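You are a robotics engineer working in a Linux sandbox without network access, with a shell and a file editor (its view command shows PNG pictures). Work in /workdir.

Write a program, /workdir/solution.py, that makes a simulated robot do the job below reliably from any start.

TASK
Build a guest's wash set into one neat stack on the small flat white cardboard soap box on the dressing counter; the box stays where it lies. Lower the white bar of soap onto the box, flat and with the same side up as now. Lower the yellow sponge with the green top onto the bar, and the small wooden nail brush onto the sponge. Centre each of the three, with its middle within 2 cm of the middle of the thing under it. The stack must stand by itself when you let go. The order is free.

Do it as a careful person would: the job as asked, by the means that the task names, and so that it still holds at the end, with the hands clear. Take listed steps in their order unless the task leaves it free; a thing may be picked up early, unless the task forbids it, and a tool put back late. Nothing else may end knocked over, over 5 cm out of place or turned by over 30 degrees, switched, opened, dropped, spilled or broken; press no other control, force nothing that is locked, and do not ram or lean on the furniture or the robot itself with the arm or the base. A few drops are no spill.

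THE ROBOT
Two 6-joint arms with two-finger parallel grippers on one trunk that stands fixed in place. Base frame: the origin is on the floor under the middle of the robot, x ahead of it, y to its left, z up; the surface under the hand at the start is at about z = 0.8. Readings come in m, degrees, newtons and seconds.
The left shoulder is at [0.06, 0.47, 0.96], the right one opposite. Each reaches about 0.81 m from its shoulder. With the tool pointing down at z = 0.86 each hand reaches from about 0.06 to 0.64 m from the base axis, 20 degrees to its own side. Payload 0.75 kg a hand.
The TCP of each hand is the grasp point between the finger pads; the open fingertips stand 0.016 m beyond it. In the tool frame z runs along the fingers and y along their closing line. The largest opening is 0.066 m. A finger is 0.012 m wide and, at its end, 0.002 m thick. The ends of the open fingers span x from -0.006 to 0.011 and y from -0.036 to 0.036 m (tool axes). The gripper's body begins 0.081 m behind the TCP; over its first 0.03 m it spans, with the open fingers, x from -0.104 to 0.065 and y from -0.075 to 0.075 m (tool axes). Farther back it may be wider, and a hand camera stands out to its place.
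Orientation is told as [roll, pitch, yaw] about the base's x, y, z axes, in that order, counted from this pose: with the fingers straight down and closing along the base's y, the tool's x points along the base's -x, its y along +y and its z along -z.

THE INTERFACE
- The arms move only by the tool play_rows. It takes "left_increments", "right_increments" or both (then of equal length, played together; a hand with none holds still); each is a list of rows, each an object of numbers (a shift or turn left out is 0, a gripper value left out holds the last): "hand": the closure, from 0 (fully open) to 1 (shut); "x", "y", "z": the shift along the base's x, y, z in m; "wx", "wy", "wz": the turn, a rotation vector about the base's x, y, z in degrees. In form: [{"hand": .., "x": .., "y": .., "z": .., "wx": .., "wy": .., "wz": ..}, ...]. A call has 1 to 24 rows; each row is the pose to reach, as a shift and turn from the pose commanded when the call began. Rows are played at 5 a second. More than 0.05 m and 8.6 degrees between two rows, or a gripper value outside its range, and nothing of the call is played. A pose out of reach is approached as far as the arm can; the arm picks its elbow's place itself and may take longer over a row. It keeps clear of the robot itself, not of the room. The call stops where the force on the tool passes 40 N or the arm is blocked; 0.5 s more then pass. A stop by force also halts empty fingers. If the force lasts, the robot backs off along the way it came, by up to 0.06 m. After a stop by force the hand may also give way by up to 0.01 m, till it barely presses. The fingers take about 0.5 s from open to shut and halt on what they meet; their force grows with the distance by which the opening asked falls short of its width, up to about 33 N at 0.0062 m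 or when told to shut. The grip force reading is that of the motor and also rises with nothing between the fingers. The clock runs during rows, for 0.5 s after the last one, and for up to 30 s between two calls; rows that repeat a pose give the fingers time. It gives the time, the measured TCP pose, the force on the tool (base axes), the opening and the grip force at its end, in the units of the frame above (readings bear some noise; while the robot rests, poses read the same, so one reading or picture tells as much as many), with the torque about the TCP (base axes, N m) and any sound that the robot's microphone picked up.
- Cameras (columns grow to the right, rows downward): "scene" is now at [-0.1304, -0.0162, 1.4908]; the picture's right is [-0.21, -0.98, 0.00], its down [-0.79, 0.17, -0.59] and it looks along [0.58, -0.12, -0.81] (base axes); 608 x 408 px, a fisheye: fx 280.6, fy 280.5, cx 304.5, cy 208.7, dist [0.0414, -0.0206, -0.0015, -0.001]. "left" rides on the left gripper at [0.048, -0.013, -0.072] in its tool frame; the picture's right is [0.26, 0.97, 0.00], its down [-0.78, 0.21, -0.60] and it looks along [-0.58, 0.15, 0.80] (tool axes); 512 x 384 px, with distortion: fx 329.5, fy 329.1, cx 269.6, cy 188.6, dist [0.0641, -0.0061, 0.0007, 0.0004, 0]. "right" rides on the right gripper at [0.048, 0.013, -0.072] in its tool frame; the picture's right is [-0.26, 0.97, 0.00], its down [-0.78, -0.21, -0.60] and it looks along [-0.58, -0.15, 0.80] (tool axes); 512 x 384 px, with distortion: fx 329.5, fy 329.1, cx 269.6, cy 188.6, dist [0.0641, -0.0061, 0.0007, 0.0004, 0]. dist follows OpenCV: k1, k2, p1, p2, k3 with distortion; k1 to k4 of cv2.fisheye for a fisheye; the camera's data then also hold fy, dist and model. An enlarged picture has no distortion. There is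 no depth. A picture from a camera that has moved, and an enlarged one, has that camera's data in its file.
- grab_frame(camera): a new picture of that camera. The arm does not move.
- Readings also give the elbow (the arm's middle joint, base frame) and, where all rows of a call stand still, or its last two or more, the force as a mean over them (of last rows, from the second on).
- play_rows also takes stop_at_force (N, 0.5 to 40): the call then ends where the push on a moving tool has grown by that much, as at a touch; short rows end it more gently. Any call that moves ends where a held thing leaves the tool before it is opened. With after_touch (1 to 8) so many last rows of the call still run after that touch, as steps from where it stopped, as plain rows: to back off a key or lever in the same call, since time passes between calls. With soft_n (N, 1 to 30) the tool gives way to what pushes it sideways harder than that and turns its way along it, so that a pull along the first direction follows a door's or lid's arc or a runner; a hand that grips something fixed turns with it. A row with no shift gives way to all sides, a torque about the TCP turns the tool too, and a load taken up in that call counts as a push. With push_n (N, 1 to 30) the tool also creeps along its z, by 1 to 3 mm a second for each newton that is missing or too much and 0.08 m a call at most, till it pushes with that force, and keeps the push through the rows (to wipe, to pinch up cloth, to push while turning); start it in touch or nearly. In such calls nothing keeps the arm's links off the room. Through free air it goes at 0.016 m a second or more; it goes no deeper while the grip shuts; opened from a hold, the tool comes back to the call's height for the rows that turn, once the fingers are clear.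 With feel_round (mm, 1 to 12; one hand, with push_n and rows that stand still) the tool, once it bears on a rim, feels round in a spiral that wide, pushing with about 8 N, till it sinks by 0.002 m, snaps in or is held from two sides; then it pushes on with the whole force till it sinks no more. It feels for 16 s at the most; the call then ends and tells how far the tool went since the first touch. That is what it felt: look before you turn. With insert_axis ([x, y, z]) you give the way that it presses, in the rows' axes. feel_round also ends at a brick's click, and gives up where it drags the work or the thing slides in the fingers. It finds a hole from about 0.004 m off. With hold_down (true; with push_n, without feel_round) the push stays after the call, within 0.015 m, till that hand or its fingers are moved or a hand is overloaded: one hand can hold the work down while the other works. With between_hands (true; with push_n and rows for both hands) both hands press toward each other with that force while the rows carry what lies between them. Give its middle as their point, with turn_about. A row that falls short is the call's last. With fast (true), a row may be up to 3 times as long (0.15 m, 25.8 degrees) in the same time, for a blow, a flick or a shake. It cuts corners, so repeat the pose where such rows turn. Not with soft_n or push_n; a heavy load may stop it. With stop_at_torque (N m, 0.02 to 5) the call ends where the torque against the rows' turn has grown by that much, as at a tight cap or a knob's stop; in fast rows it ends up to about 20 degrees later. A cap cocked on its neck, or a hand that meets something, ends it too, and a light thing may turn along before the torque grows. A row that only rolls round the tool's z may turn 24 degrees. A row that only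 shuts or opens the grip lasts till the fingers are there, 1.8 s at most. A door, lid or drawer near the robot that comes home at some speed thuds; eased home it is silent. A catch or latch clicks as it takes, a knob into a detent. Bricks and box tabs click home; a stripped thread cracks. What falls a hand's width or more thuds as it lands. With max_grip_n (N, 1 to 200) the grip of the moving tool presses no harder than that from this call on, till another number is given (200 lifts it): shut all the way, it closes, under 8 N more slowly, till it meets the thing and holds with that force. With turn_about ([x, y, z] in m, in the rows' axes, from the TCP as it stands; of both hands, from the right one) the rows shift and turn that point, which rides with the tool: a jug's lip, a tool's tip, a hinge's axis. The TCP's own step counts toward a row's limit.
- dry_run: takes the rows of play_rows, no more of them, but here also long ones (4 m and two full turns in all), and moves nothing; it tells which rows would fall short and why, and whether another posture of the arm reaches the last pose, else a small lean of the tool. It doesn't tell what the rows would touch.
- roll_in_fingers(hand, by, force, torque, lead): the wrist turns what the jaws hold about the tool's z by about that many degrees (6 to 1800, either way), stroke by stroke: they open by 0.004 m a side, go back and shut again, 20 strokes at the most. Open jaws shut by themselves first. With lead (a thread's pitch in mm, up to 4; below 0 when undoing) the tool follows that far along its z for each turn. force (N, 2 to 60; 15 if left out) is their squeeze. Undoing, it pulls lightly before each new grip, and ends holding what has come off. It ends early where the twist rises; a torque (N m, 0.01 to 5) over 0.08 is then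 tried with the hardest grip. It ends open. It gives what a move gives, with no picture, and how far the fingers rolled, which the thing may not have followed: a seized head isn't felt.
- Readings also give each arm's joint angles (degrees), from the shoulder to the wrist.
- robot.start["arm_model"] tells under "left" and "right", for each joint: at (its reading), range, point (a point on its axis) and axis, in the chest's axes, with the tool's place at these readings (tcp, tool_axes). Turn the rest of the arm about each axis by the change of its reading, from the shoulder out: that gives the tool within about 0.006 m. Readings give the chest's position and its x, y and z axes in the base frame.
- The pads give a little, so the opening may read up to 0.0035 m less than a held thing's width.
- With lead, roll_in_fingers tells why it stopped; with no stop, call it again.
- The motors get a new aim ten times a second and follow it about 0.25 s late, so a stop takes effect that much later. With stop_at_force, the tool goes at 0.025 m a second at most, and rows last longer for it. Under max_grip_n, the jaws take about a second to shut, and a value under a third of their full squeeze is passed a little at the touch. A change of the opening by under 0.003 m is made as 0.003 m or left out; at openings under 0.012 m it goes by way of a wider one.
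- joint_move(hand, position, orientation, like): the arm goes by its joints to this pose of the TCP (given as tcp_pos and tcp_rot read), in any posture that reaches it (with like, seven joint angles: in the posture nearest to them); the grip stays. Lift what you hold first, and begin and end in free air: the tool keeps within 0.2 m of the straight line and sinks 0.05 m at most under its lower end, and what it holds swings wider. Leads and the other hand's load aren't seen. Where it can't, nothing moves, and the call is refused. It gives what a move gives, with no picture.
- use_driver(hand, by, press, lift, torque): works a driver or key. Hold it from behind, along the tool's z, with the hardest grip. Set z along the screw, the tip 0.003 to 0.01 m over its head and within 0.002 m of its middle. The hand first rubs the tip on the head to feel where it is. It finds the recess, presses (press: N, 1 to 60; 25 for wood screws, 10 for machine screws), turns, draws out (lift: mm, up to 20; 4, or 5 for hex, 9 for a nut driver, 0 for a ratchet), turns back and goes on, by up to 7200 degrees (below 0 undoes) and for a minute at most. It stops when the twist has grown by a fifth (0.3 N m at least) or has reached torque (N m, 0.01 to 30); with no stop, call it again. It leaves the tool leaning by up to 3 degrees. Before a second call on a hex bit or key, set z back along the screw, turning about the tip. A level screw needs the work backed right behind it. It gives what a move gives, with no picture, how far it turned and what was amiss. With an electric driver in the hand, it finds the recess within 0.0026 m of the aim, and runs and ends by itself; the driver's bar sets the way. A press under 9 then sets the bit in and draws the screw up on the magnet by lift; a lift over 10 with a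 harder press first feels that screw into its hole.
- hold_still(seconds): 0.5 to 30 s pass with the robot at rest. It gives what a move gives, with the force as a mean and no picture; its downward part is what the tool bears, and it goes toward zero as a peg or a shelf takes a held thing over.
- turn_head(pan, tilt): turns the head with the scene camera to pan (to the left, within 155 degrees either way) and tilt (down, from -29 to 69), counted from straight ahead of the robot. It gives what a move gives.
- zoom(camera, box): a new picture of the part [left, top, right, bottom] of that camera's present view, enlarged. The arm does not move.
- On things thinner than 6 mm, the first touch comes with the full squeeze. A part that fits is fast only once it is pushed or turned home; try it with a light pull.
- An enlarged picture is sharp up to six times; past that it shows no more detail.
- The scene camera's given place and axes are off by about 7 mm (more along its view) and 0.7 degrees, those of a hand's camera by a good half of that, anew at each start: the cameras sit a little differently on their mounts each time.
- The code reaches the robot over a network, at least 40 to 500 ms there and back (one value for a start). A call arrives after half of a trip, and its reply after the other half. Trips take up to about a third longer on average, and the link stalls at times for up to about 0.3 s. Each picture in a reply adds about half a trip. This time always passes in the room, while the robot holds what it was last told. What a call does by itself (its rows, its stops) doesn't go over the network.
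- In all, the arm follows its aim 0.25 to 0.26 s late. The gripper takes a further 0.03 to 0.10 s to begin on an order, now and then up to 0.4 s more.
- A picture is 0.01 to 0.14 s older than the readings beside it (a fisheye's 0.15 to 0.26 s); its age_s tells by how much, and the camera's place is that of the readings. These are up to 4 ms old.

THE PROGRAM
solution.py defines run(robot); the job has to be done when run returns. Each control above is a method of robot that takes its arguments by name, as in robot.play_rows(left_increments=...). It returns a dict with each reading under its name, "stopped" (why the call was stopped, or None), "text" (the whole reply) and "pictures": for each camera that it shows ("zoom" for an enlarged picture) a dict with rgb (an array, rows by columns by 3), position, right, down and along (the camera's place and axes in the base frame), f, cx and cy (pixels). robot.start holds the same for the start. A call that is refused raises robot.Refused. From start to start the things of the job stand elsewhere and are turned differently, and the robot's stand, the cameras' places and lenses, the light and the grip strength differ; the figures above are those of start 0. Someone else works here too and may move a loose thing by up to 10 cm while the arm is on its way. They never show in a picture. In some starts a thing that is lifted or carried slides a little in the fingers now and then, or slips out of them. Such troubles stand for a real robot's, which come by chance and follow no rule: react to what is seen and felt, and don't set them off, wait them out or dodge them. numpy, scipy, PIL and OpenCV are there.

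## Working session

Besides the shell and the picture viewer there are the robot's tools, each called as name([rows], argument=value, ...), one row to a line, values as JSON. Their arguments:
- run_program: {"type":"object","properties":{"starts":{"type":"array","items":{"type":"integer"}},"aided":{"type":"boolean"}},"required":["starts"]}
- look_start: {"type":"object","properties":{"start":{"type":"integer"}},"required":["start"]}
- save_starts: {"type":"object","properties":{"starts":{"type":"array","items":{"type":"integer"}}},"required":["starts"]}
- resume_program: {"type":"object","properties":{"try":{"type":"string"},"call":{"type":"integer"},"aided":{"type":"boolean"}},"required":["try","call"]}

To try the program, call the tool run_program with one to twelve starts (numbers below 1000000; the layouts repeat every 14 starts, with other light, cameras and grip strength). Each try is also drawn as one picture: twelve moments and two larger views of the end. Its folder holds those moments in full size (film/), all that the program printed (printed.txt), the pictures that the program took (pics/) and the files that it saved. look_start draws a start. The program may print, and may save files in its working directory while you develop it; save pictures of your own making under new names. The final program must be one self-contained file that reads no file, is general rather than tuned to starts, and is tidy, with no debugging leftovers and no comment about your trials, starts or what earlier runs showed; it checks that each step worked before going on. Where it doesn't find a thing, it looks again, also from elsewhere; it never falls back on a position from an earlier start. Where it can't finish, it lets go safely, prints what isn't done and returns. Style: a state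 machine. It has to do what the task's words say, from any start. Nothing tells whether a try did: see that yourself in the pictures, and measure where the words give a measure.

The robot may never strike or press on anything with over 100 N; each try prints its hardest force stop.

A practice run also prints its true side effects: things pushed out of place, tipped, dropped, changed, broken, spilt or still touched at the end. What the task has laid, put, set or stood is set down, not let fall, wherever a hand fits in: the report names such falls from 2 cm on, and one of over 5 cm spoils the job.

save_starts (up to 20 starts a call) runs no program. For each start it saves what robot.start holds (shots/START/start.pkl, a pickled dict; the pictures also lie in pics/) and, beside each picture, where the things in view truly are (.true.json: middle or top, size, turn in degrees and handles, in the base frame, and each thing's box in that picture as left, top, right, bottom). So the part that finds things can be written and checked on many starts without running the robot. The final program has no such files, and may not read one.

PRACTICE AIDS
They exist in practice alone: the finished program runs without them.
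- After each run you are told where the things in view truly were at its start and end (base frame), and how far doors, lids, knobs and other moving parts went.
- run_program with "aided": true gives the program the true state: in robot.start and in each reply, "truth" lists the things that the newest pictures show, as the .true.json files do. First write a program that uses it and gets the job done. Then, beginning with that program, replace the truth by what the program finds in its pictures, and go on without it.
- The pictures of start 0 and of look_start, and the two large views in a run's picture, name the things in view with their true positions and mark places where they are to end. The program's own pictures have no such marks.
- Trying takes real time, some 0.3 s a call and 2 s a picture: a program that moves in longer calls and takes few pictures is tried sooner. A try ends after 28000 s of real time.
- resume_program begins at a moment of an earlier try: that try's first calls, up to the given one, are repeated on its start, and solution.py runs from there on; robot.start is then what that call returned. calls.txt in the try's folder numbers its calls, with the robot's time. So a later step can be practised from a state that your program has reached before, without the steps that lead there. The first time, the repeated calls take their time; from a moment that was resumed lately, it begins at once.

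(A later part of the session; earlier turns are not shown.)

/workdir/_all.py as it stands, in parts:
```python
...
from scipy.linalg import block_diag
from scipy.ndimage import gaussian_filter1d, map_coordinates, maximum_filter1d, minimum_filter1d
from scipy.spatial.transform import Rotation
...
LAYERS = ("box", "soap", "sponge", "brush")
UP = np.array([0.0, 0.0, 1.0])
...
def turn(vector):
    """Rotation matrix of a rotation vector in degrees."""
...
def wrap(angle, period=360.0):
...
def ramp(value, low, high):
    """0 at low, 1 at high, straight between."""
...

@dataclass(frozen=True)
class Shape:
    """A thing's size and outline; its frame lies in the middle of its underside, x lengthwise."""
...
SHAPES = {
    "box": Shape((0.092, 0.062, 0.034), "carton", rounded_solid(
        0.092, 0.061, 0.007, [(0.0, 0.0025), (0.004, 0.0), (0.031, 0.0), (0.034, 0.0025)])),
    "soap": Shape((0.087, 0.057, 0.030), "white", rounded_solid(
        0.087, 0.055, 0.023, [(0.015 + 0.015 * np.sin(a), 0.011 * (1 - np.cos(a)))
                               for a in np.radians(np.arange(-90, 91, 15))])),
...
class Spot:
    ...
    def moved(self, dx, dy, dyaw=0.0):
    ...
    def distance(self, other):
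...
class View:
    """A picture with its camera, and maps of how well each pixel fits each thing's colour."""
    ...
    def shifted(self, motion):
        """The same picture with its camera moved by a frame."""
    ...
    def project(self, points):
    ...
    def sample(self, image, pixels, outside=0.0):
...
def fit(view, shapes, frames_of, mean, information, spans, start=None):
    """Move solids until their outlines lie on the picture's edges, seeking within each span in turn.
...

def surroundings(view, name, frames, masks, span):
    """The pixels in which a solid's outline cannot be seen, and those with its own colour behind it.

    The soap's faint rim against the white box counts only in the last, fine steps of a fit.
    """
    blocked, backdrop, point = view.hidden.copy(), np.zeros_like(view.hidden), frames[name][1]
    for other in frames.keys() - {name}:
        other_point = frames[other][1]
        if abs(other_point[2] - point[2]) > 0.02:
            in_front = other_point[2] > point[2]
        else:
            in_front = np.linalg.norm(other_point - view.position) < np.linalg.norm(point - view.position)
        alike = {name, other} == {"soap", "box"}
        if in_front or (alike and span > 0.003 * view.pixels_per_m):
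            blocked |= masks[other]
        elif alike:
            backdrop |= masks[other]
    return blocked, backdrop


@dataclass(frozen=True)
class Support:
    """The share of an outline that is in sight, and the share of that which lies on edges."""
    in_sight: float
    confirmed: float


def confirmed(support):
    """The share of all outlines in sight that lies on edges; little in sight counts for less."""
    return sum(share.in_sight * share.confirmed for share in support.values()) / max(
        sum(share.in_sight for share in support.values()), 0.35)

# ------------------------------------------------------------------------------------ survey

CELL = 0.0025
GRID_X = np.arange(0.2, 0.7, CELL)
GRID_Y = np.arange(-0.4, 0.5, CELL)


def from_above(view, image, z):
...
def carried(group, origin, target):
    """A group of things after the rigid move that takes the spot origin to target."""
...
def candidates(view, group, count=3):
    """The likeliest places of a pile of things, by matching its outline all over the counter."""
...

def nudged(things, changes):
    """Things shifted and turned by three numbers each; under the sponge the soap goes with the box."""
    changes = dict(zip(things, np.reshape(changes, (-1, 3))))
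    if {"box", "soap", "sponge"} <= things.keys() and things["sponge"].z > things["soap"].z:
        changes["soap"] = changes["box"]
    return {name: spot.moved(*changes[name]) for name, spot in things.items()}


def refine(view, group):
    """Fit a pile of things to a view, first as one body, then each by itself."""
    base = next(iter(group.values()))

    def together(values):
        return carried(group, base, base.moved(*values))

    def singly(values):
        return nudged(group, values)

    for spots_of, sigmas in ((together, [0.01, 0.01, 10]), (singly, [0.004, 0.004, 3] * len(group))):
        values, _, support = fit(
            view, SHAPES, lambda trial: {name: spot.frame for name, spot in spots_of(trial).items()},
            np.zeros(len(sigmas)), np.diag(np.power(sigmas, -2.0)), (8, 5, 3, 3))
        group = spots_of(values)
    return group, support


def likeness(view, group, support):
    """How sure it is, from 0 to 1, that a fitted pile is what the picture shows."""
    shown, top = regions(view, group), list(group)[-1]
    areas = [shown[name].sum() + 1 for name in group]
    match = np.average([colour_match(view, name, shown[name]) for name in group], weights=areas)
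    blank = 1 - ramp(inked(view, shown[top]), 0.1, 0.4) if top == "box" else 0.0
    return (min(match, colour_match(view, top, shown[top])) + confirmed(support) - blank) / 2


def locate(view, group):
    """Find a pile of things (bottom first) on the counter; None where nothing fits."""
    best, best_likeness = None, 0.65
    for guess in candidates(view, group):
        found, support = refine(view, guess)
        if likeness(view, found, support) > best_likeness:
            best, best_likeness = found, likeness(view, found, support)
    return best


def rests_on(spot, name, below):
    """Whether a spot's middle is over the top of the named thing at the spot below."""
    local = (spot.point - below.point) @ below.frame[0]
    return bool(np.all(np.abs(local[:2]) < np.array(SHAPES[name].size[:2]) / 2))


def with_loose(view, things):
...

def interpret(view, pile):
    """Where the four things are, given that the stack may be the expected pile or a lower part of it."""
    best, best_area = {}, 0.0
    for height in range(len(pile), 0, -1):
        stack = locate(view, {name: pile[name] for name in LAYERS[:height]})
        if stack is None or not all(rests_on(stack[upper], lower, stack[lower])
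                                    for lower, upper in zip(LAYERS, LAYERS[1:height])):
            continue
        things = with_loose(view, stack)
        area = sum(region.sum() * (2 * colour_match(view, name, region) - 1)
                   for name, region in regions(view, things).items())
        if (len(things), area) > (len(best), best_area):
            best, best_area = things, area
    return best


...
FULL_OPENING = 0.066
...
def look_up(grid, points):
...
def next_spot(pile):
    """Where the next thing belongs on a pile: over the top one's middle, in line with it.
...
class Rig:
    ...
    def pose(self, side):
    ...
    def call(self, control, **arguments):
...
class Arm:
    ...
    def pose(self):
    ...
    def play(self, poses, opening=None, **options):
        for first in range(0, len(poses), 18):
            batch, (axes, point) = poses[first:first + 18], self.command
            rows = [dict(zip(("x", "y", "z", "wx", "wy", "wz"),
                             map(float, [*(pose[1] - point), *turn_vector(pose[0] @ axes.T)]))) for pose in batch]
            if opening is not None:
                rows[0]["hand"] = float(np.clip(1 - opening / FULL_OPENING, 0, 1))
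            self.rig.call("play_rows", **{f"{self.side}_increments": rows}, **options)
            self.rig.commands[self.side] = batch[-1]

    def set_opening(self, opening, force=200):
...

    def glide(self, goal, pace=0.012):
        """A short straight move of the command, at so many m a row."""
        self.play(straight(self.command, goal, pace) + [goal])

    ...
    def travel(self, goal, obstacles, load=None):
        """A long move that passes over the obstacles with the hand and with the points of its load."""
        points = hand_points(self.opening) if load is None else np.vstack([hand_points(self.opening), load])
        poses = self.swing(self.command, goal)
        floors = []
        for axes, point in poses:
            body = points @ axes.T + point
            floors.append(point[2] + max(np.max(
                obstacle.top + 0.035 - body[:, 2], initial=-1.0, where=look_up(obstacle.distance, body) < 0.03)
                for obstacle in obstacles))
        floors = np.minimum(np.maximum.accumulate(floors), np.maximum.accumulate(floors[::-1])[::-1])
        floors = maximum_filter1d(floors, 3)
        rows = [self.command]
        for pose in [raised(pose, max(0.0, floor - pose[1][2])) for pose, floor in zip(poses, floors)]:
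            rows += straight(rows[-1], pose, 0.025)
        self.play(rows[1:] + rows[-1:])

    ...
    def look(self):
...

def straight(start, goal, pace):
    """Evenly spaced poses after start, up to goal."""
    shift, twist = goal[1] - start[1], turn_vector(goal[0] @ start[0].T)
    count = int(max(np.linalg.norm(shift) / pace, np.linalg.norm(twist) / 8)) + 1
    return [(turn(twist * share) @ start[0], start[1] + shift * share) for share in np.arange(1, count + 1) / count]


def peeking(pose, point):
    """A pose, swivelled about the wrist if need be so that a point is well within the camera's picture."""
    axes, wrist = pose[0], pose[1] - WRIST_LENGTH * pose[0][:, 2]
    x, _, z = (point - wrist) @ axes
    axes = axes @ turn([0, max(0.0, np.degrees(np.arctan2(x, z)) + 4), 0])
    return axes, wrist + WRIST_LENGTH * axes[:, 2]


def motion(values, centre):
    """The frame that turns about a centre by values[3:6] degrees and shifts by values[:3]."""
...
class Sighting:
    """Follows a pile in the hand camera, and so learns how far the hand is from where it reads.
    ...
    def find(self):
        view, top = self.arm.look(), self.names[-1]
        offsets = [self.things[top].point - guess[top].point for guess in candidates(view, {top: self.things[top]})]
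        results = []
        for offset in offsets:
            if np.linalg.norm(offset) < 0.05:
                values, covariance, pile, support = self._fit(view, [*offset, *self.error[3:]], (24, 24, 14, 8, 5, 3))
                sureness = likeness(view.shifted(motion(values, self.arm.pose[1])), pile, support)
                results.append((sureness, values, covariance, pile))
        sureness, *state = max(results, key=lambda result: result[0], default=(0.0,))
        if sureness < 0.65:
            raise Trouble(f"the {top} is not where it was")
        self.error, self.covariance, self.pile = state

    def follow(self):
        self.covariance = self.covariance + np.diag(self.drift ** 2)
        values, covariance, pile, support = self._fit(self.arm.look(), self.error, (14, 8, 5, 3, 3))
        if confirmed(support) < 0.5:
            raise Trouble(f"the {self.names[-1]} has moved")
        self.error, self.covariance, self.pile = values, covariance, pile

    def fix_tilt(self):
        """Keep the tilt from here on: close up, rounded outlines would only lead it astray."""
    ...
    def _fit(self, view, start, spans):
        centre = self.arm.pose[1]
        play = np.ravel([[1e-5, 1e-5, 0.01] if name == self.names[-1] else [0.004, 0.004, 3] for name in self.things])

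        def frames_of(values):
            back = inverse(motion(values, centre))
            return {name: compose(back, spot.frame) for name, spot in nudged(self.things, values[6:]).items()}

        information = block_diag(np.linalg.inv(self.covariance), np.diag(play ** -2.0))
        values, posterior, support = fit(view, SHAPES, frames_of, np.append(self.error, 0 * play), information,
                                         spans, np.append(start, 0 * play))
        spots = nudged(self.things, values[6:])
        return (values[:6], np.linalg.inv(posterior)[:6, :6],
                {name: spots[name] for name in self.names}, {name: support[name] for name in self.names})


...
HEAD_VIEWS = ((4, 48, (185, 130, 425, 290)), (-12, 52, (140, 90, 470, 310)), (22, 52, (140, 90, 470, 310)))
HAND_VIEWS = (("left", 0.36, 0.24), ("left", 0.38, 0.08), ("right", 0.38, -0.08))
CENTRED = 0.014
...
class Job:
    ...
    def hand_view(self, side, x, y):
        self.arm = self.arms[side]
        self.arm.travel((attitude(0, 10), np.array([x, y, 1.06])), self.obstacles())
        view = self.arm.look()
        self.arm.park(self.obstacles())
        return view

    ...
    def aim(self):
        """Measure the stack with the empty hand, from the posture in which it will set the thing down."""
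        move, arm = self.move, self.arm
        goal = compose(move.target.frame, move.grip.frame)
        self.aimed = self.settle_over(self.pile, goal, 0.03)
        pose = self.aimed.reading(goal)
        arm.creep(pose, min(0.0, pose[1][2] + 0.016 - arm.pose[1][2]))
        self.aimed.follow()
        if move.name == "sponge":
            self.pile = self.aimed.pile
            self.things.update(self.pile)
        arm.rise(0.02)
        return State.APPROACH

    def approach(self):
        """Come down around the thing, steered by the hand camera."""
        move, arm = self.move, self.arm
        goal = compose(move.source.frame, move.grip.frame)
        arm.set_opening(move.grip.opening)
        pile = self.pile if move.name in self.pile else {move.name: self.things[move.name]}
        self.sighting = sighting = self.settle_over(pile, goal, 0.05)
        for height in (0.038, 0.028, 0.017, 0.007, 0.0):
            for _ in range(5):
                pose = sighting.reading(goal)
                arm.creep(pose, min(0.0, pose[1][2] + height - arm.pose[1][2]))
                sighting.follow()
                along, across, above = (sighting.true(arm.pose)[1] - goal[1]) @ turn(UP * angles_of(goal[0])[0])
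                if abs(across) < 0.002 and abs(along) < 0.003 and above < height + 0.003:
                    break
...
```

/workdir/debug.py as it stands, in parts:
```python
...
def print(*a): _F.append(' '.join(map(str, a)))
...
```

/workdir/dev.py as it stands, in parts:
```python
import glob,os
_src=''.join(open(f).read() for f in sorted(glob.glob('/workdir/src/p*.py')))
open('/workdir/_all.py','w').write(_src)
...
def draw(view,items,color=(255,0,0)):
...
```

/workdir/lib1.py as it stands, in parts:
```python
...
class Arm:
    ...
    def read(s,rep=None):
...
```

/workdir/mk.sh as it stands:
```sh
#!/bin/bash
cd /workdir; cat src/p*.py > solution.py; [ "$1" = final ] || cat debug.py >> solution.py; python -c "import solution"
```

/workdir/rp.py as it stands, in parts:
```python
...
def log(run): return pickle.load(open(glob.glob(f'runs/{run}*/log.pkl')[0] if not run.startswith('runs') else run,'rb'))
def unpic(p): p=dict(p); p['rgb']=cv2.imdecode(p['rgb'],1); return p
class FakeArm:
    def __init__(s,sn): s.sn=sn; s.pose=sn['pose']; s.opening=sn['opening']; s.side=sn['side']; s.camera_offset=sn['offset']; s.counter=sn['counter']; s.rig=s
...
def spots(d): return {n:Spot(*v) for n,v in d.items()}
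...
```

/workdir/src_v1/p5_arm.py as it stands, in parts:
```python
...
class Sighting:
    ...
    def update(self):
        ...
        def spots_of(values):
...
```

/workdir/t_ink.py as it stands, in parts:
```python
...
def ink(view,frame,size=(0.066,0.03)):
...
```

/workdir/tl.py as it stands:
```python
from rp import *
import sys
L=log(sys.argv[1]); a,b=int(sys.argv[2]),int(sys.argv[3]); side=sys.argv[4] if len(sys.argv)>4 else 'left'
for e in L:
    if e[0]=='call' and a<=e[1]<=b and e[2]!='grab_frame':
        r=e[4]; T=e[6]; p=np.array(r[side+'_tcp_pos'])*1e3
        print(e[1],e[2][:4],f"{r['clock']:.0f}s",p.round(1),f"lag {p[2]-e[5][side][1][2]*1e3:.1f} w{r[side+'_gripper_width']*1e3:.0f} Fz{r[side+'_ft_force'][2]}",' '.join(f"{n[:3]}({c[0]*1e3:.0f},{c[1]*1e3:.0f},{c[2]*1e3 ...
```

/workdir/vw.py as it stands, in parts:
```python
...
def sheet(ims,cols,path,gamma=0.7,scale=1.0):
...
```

View /workdir/v/a.png

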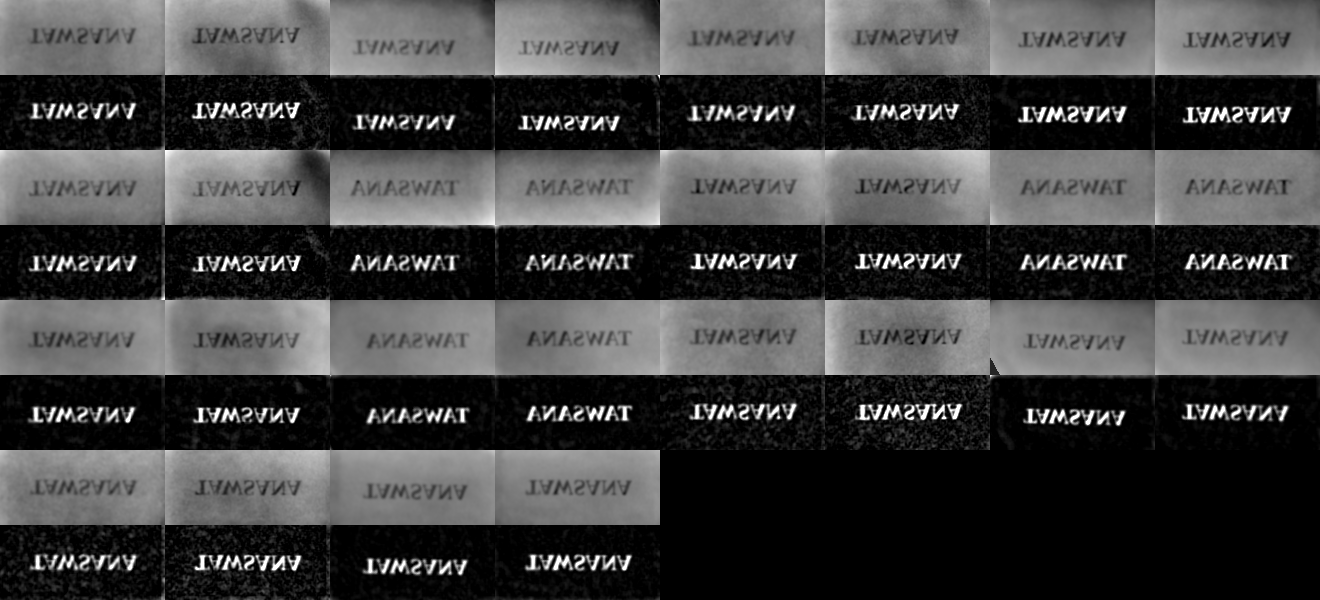

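```bash
cd /workdir && cat > t_ink2.py <<'E'
exec(open('t_ink.py').read().split('ims=[]')[0])
import sys
for r in sys.argv[1:]:
    L=log(r); E=[e for e in L if e[0]=='sight' and tuple(e[2])==('box','soap')][-5:]
    Bs=[]
    for e in E:
        a=FakeArm(e[1]); v=a.look().shifted(motion(e[5],a.pose[1])); Bs.append(ink(v,spots(e[2])['soap'].frame))
    _,B0,u,w,_=Bs[2]; M=ramp(B0,.03,.06); c=np.array([(M*u).sum(),(M*w).sum()])/M.sum()
    print(r,'ref',c*1e3,end=' ')
    for _,B,_,_,ok in Bs:
        ok=cv2.erode(np.uint8(ok),np.ones((11,11))); S=cv2.filter2D(np.float32(np.clip(B,0,.12)*ok),-1,np.float32(B0-B0.mean()),borderType=0)
        i,j=np.unravel_index(S.argmax(),S.shape); print(c*1e3+np.array([j-S.shape[1]//2,i-S.shape[0]//2])*.4,end=' ')
    print('yaw',spots(E[2][2])['soap'].yaw, 'true',E[2][1]['truth']['soap'][1])
    # chain
    calls={e[1]:e for e in L if e[0]=='call'}
    e=E[-1]; s=spots(e[2])['soap']; ea=e[5][:3]+(e[1]['truth']['soap'][0]-[0,0,.015]-s.point)
    P=[p for p in L if p[0]=='sight' and tuple(p[2])==('sponge',) and p[1]['n']>e[1]['n']][:12]
    P=[p for p in P if p[1]['n']<P[0][1]['n']+24][-1]; sp=spots(P[2])['sponge']; ep=P[5][:3]+(P[1]['truth']['sponge'][0]-[0,0,.016]-sp.point)
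    print('   aim err',ea*1e3,e[5][3:],'pick err',ep*1e3,P[5][3:],'yaw err',wrap(e[1]['truth']['soap'][1]-s.yaw,180),wrap(P[1]['truth']['sponge'][1]-sp.yaw,180))
E
python t_ink2.py 016_start28 016_start29 016_start30 016_start31
```

```text
016_start28 ref [ 0.23 -0.31] [-0.57  0.09] [ 0.23 -0.31] [ 0.23 -0.31] [ 0.23 -0.31] [0.23 0.09] yaw 76.40627605850415 true -103.0
   aim err [ 0.52 -4.03 -4.69] [ 2.9  -0.12 -0.92] pick err [ 0.05 -4.66  0.63] [ 0.5  -2.02 -2.72] yaw err 0.5937263716941743 0.4527882015806881
016_start29 ref [-0.87  2.82] [-0.07  2.42] [-0.47  2.42] [-0.87  2.82] [-0.47  2.42] [-0.47  2.42] yaw 82.90956981067461 true -100.0
   aim err [ 2.8  -9.91 -1.77] [ 4.57 -0.74 -0.96] pick err [-16.63  -1.09  23.  ] [ 4.57 -0.75  0.  ] yaw err -2.909672394244012 39.63594963768497
016_start30 ref [-1.31 -0.56] [-1.31 -0.56] [-1.31 -0.56] [-1.31 -0.56] [21.49 -0.56] [27.09 -0.16] yaw 104.79573953362052 true 105.0
   aim err [ 4.26 -1.73 -0.23] [ 1.1   3.19 -1.46] pick err [1.62 2.51 2.59] [-0.48  0.37 -0.08] yaw err 0.2043056944328896 -0.13641829997629884
016_start31 ref [ 0.04 -0.17] [0.84 3.03] [0.84 1.43] [ 0.04 -0.17] [-7.16  0.63] [-0.36  0.23] yaw -76.2023533049727 true -75.0
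   aim err [ 1.6  -1.41  1.51] [-1.93  3.49  4.86] pick err [ 1.5  -1.58  1.26] [-3.05  2.84  7.24] yaw err 1.2023667297115566 0.5129300587453258
```

```bash
cd /workdir && python tl.py 016_start30 252 266 | cut -c1-130; python - <<'E'
from rp import *
L=log('016_start30')
for e in L:
    if e[0]=='call' and e[1] in (219,221,223,246,261): print(e[1],e[4]['left_joint angles'],e[4]['left_tcp_pos'],e[4]['left_tcp_rot'],e[4]['left_moment'])
E
```

```text
253 play 378s [488.4 179.1 924. ] lag 71.9 w39 Fz-0.8 soa(486,136,849,y105,t0) spo(478,141,922,y107,t+3) bru(337,32,817,y86,t0)
255 play 380s [492.4 178.  908.7] lag -22.2 w39 Fz5.3 soa(486,136,849,y105,t0) spo(483,140,907,y-74,t+2) bru(337,32,817,y86,t0)
256 play 381s [492.2 178.2 900.9] lag -10.0 w39 Fz6.3 soa(486,136,849,y105,t0) spo(483,140,899,y108,t+2) bru(337,32,817,y86,t0)
257 play 383s [492.1 178.4 891.6] lag -11.5 w39 Fz4.7 soa(486,136,849,y105,t0) spo(483,140,890,y108,t+2) bru(337,32,817,y86,t0)
258 play 384s [491.8 178.4 888.4] lag -6.8 w39 Fz2.1 soa(486,136,849,y105,t0) spo(482,141,887,y108,t+2) bru(337,32,817,y86,t0)
259 play 385s [493.2 178.3 886.6] lag -6.6 w39 Fz3.1 soa(486,136,849,y105,t0) spo(484,140,885,y108,t+2) bru(337,32,817,y86,t0)
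260 play 386s [494.3 177.8 885.9] lag -5.3 w39 Fz4.5 soa(486,136,849,y105,t0) spo(485,140,884,y108,t+2) bru(337,32,817,y86,t0)
261 play 388s [492.4 179.1 881.3] lag -8.0 w39 Fz0.5 soa(486,136,849,y105,t0) spo(483,141,880,y108,t+2) bru(337,32,817,y86,t0)
262 play 390s [492.7 179.1 881.1] lag -6.2 w66 Fz0.1 soa(486,136,849,y105,t0) spo(479,140,879,y107,t+5) bru(337,32,817,y86,t0)
263 play 391s [492.4 179.  881.3] lag -6.0 w66 Fz-0.7 soa(486,136,849,y105,t0) spo(479,140,879,y107,t+5) bru(337,32,817,y86,t0)
264 play 392s [492.5 179.  881.6] lag -13.8 w66 Fz-5.6 soa(486,136,849,y105,t0) spo(479,140,879,y107,t+5) bru(337,32,817,y86,t0)
265 play 394s [494.  177.9 886.4] lag -17.0 w66 Fz-2.4 soa(486,136,849,y105,t0) spo(479,140,879,y-73,t+5) bru(337,32,817,y86,t0)
266 play 395s [492.6 178.5 893.4] lag -18.0 w66 Fz-5.7 soa(486,136,849,y105,t0) spo(479,140,879,y-73,t+5) bru(337,32,817,y86,t0)
219 [29.6, 35.8, 0.0, 68.4, 22.1, 75.4, 84.7] [0.4757, 0.15, 0.9093] [-1.4, 21.3, 60.4] [0.24, 0.21, -0.15]
221 [29.7, 35.7, 0.0, 68.5, 12.1, 74.5, 87.4] [0.4917, 0.1781, 0.8993] [-1.4, 11.6, 60.8] [0.04, 0.28, -0.06]
223 [29.7, 35.7, 0.0, 68.5, 11.5, 74.0, 87.4] [0.4939, 0.1788, 0.8991] [-1.9, 11.1, 60.6] [0.03, 0.34, -0.02]
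246 [41.3, 31.3, 0.0, 94.7, -1.1, 69.4, -3.0] [0.3603, 0.2111, 0.8161] [0.1, 15.4, -44.7] [0.09, 0.16, 0.0]
261 [28.5, 36.7, 0.0, 70.7, 15.2, 71.5, 84.7] [0.4924, 0.1791, 0.8813] [-1.8, 14.3, 60.7] [-0.1, -0.19, 0.1]
```

```bash
cd /workdir && cat > t_sv.py <<'E'
from rp import *
import sys,glob
redo='-r' in sys.argv
for r in [a for a in sys.argv[1:] if a[0]!='-']:
  for f in sorted(glob.glob(f'runs/{r}*/log.pkl')):
    out=[]; last=None
    for e in log(f):
        if e[0]!='survey' or len(e[2])<2: continue
        S=interpret(View(unpic(e[1])),spots(e[2])) if redo else spots(e[3]); T=e[4]
        if 'box' not in S: out.append('none'); continue
        n=[k for k in LAYERS if k in S and (k=='box' or S[k].z>.81)]
        if n==last: continue
        last=n; F=turn(UP*T['box'][1])
        out.append(' '.join('%s(%.0f,%.0f)'%(k[:3],*(((S[k].point-S['box'].point)-(T[k][0]-T['box'][0]))@F*1e3)[:2]) for k in n[1:]))
    print(f[5:-8],' | '.join(out))
E
python t_sv.py 016 008
```

```text
016_start28 soa(-1,-2) | soa(-2,1) spo(0,-1) | soa(-2,1) spo(1,-1) bru(0,0)
016_start29 soa(-0,4) | soa(-1,2) spo(-1,2) | soa(-1,2) spo(-1,5) bru(-1,2) | none | soa(-0,-1) | none | none | none | none | none | none | none | none | none | none | none | none | none | none | none | none | none | none
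016_start30 soa(0,0) | soa(1,3) spo(-0,2) | soa(1,2) spo(1,4) bru(1,2)
016_start31 soa(0,-5) | soa(-2,-4) spo(-1,-2) | soa(-2,-4) spo(22,-19) bru(1,-1)
008_start3 soa(-0,-2) | soa(-8,5) spo(1,-0) | 
008_start5 soa(1,1) | soa(-1,-2) spo(1,2) | soa(-1,-3) spo(1,2) bru(0,2)
008_start6 soa(-2,0) | soa(1,2) spo(-1,-1)
008_start7 soa(1,1) | soa(-2,0) spo(1,0) | soa(-4,-6) spo(-1,0) bru(0,-1)
```

```bash
cd /workdir && cat > ed.py <<'E'
def sub(path, old, new, count=1):
    path='/workdir/src/'+{'1':'p1_base','2':'p2_vision','3':'p3_survey','4':'p4_plan','5':'p5_arm','6':'p6_job'}[str(path)]+'.py'
    s=open(path).read(); assert old in s, (path, old[:70]); open(path,'w').write(s.replace(old,new,count))
def block(path, start, end, new):
    path='/workdir/src/'+{'1':'p1_base','2':'p2_vision','3':'p3_survey','4':'p4_plan','5':'p5_arm','6':'p6_job'}[str(path)]+'.py'
    s=open(path).read(); a=s.index(start); b=s.index(end,a+1) if end else len(s); open(path,'w').write(s[:a]+new+s[b:])
E
python - <<'E'
from ed import *
sub(5,'obstacle.top + 0.035 - body[:, 2], initial=-1.0, where=look_up(obstacle.distance, body) < 0.03)','obstacle.top + 0.06 - body[:, 2], initial=-1.0, where=look_up(obstacle.distance, body) < 0.04)')
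sub(5,'np.degrees(np.arctan2(x, z)) + 4)','np.degrees(np.arctan2(x, z)) + 9)')
sub(5,'''    def glide(self''','''    def let_go(self, opening):
        """Open little by little, so that nothing springs out of the fingers."""
        steps = np.arange(opening, self.opening, -0.004)[::-1]
        self.rig.call("play_rows", **{f"{self.side}_increments": [
            {"hand": closure(step)} for step in [*steps, opening, opening]]})

    def glide(self''')
sub(5,'''float(np.clip(1 - opening / FULL_OPENING, 0, 1))''','closure(opening)')
sub(5,'''def straight(start''','''def closure(opening):
    return float(np.clip(1 - opening / FULL_OPENING, 0, 1))


def straight(start''')
sub(6,'''        arm.set_opening(move.grip.opening)
        self.held = None
        self.things''','''        arm.let_go(move.grip.opening)
        self.held = None
        self.things''')
sub(6,'''        if move.name == "sponge":
            self.pile = self.aimed.pile
            self.things.update(self.pile)
''','')
sub(6,'(("left", 0.36, 0.24), ("left", 0.38, 0.08), ("right", 0.38, -0.08))','(("left", 0.31, 0.26), ("left", 0.31, 0.1), ("right", 0.31, -0.08))')
sub(6,'np.array([x, y, 1.06])','np.array([x, y, 1.02])')
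# vision: soap against the box
block(2,'def surroundings(','@dataclass(frozen=True)\nclass Support','''def surroundings(view, name, frames, masks, span):
    """The pixels in which a solid's outline cannot be seen, and those with its own colour behind it.

    The soap's faint rim against the white box counts only in the last, fine steps of a fit, and
    the box's rim close beside it not at all.
    """
    blocked, backdrop, point = view.hidden.copy(), np.zeros_like(view.hidden), frames[name][1]
    margin = np.ones((int(0.005 * view.pixels_per_m) * 2 + 1,) * 2)
    for other in frames.keys() - {name}:
        other_point = frames[other][1]
        if abs(other_point[2] - point[2]) > 0.02:
            in_front = other_point[2] > point[2]
        else:
            in_front = np.linalg.norm(other_point - view.position) < np.linalg.norm(point - view.position)
        alike, fine = {name, other} == {"soap", "box"}, span < 0.004 * view.pixels_per_m
        if alike and fine and in_front:
            blocked |= cv2.dilate(masks[other], margin)
        elif alike and fine:
            backdrop |= cv2.dilate(masks[other], margin)
        elif alike or in_front:
            blocked |= masks[other]
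    return blocked, backdrop


def lettering(view, frame):
    """Where the lettering on the soap's top lies off its middle, in its frame; None if none shows."""
    cell = 0.0004
    points = np.stack(np.broadcast_arrays(np.arange(-0.032, 0.032, cell)[:, None],
                                          np.arange(-0.014, 0.014, cell), 0.0), axis=-1)
    pixels = view.project((points + UP * SHAPES["soap"].size[2]) @ frame[0].T + frame[1])
    clear = minimum_filter(view.sample(view.hidden, pixels, outside=1.0) < 0.01, 9)
    ink = cv2.morphologyEx(view.sample(view.tones[2], pixels), cv2.MORPH_BLACKHAT, np.ones((9, 9)))
    ink = ramp(ink, 0.035, 0.06) * clear
    if ink.sum() * cell ** 2 < 2e-5:
        return None
    return np.average(points.reshape(-1, 3), axis=0, weights=ink.ravel()) * [clear.mean() > 0.9, 1, 0]


''')
sub(1,'maximum_filter1d, minimum_filter1d','maximum_filter1d, minimum_filter, minimum_filter1d')
sub(5,'''        values, posterior, support = fit(view, SHAPES, frames_of, np.append(self.error, 0 * play), information,
                                         spans, np.append(start, 0 * play))
''','''        mean = np.append(self.error, 0 * play)
        values = fit(view, SHAPES, frames_of, mean, information, spans, np.append(start, 0 * play))[0]
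        if self.names == ["box", "soap"]:
            frame = frames_of(values)["soap"]
            offset = lettering(view, frame)
            if offset is not None:
                values[:3] -= frame[0] @ offset
        values, posterior, support = fit(view, SHAPES, frames_of, mean, information, (5, 3, 3), values)
''')
sub(5,'(24, 24, 14, 8, 5, 3))','(24, 24, 14, 8))')
sub(5,'(14, 8, 5, 3, 3))\n        if confirmed','(14, 8))\n        if confirmed')
# survey
block(3,'def locate(','def rests_on(','''def locate(view, group):
    """Find a pile of things (bottom first) on the counter; None where nothing fits."""
    guesses = list(candidates(view, group))
    for guess in guesses[:1]:
        upper = [name for name in ("sponge", "brush") if name in guess and len(guess) > 1]
        alone = {name: found[name] for name in upper for found in candidates(view, {name: guess[name]}, 1)}
        guesses += [{**guess, **alone}] if alone else []
    best, best_likeness = None, 0.65
    for guess in guesses:
        found, support = refine(view, guess)
        if likeness(view, found, support) > best_likeness:
            best, best_likeness = found, likeness(view, found, support)
    return best


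''')
sub(3,'''        stack = locate(view, {name: pile[name] for name in LAYERS[:height]})
''','''        stack = locate(without_colours(view, LAYERS[max(height, 2):]), {name: pile[name] for name in LAYERS[:height]})
''')
sub(3,'''def interpret(view''','''def without_colours(view, names):
    """The view with all that has the colour of the named things counted as hidden."""
    view = copy(view)
    for name in names:
        patches = cv2.morphologyEx(np.uint8(view.maps[SHAPES[name].colour] > 0.5), cv2.MORPH_OPEN, np.ones((5, 5)))
        view.hidden = view.hidden | patches
    return view


def interpret(view''')
block(3,'def nudged(','def likeness(','''def nudged(things, changes):
    """Things shifted and turned by three numbers each; under the sponge the soap goes with the box."""
    changes = dict(zip(things, np.reshape(changes, (-1, 3))))
    if {"box", "soap", "sponge"} <= things.keys() and things["sponge"].z > things["soap"].z:
        changes["soap"] = changes["box"]
    return {name: spot.moved(*changes[name]) for name, spot in things.items()}


def refine(view, group):
    """Fit a pile of things to a view, first as one body, then each by itself.

    White on white, the soap is told from the box only to some millimetres; less is left as it was.
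    """
    def fitted(spots_of, sigmas):
        values, _, support = fit(
            view, SHAPES, lambda trial: {name: spot.frame for name, spot in spots_of(trial).items()},
            np.zeros(len(sigmas)), np.diag(np.power(sigmas, -2.0)), (8, 5, 3, 3))
        return spots_of(values), support

    base = next(iter(group.values()))
    rigid, rigid_support = fitted(lambda values: carried(group, base, base.moved(*values)), [0.01, 0.01, 10])
    free, support = fitted(lambda values: nudged(rigid, values), [0.004, 0.004, 3] * len(group))
    if list(group) == ["box", "soap"] and carried(free, free["box"], rigid["box"])["soap"].distance(rigid["soap"]) < 0.007:
        return rigid, rigid_support
    return free, support


''')
E
cat > t_aim.py <<'E'
from rp import *
import sys
class RA(FakeArm):
    tilt=np.zeros(2); tilt_spread=1.8
ims=[]
for r in sys.argv[1:]:
    E=[e for e in log(r) if e[0]=='sight' and tuple(e[2])==('box','soap')]
    starts=[i for i,e in enumerate(E) if e[4][3]=='find'][:2]
    for i in starts:
        e=E[i]; a=RA(e[1]); a.tilt=e[4][0][3:5]; T=spots(e[3]); T['soap']=next_spot({'box':T['box']}); s=Sighting(a,{n:T[n] for n in('box','soap')},T); out=[]
        for k,e in enumerate(E[i:i+5]):
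            if k and e[4][3]=='find': break
            a.__init__(e[1])
            try: s.follow() if k else s.find()
            except Trouble as t: out.append(str(t)); break
            if k==2: s.fix_tilt()
            v=a.seen.shifted(motion(s.error,a.pose[1])); o=lettering(v,s.pile['soap'].frame)
            out.append(f"{(s.error[:3]*1e3).round(1)} ink {None if o is None else (o[:2]*1e3).round(1)}".replace('  ',' '))
            if k in(0,4): ims.append(draw(v,[(SHAPES['soap'].vertices,s.pile['soap'].frame)])[:260,80:460])
        print(r[4:],s.error[3:],' | '.join(out))
sheet(ims[:12],4,'v/a.png',1.0,1.0)
E
python t_aim.py 016_start28 016_start29 016_start30 016_start31; python t_sv.py -r 016 008 | cut -c1-260
```

```text
start28 [ 3.01  0.03 -1.36] [17.4 4.9 -5.5] ink [ 0.6 -0.4] | [17.2 5. -5.4] ink [ 0.6 -0.5] | [15.8 4.5 -4.6] ink [ 0.2 -0.5] | [16.7 5.1 -5.3] ink [ 0. -0.1] | [16.8 5.2 -5.1] ink [ 0. -0.3]
start29 [ 0.56 -2.36 -2.74] [-1.4 -9.4 -1.1] ink [0.8 0.5] | [ -0.1 -10.4 -1.8] ink [0.9 0.3] | [ 0.1 -10.5 -1.5] ink [0.7 0.1] | [ 1.1 -10.3 -1.7] ink [-0.  0.4] | [ 1. -10.2 -1.6] ink [-0.  0.2]
start29 [ 2.19 -2.75 -3.83] [ -2.7 -11.8 -2.7] ink [0.3 3.5] | [ -1.8 -13.  -3. ] ink [0.8 3.3] | [ 0.1 -13.1 -2.2] ink [-0.1 3.2] | [ 3.1 -12.6 -2.9] ink [-0. 1.] | [ 3.4 -11.9 -4.2] ink [-0.  0.7]
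start30 [ 1.38  2.98 -1.71] [ 21. -10.4 -2.2] ink [-1.5 -0.3] | [ 21.7 -10.5 -1.7] ink [-1.4 -0.4]
start30 [ 1.21  2.95 -1.39] [ 21.3 -10.2 -2.3] ink [-1.7 -0.4] | [ 21.8 -10.3 -1.9] ink [-1.2 -0.4] | [21.3 -9.6 -1.5] ink [-1.1 -0.2] | [20.7 -9.4 -1.5] ink [ 0. -0.6] | [20.7 -9. -1.8] ink [ 0. -0.7]
start31 [-2.24  3.96  5.42] [-4.1 -7.6 4.1] ink [-0.1 -0. ] | [-4. -7.3 3.6] ink [-0.3 -0.1] | [-3.4 -6.6 3.8] ink [0.2 0. ] | [-4.3 -6.5 2.2] ink [ 0. -0.4] | [-4.5 -6.1 1.8] ink [ 0. -0.5]
016_start28 soa(-2,0) | soa(-2,1) spo(0,-1) | soa(-2,1) spo(1,-1) bru(1,0)
016_start29 soa(1,0) | soa(-1,2) spo(-2,2) | soa(-1,2) spo(-1,5) bru(-1,2) | soa(-1,-1) | none | none | none | none | none
016_start30 soa(0,0) | soa(1,3) spo(-0,2) | soa(1,2) spo(1,4) bru(1,2)
016_start31 soa(1,-1) | soa(-2,-4) spo(-0,-2) | soa(-2,-4) spo(1,-2) bru(1,-2)
008_start3 soa(-2,3) | soa(-4,4) spo(-0,-2) | soa(1,-2)
008_start5  | soa(1,1) | soa(-2,-7) spo(1,3) | soa(-1,-2) spo(0,2) bru(0,2)
008_start6 soa(2,1) | soa(5,2) spo(-1,-1)
008_start7 soa(2,1) | soa(1,1) spo(1,-0) | soa(-2,0) spo(-1,0) bru(0,-1)
```

```bash
cd /workdir && ./mk.sh
```

```text
(no output)
```

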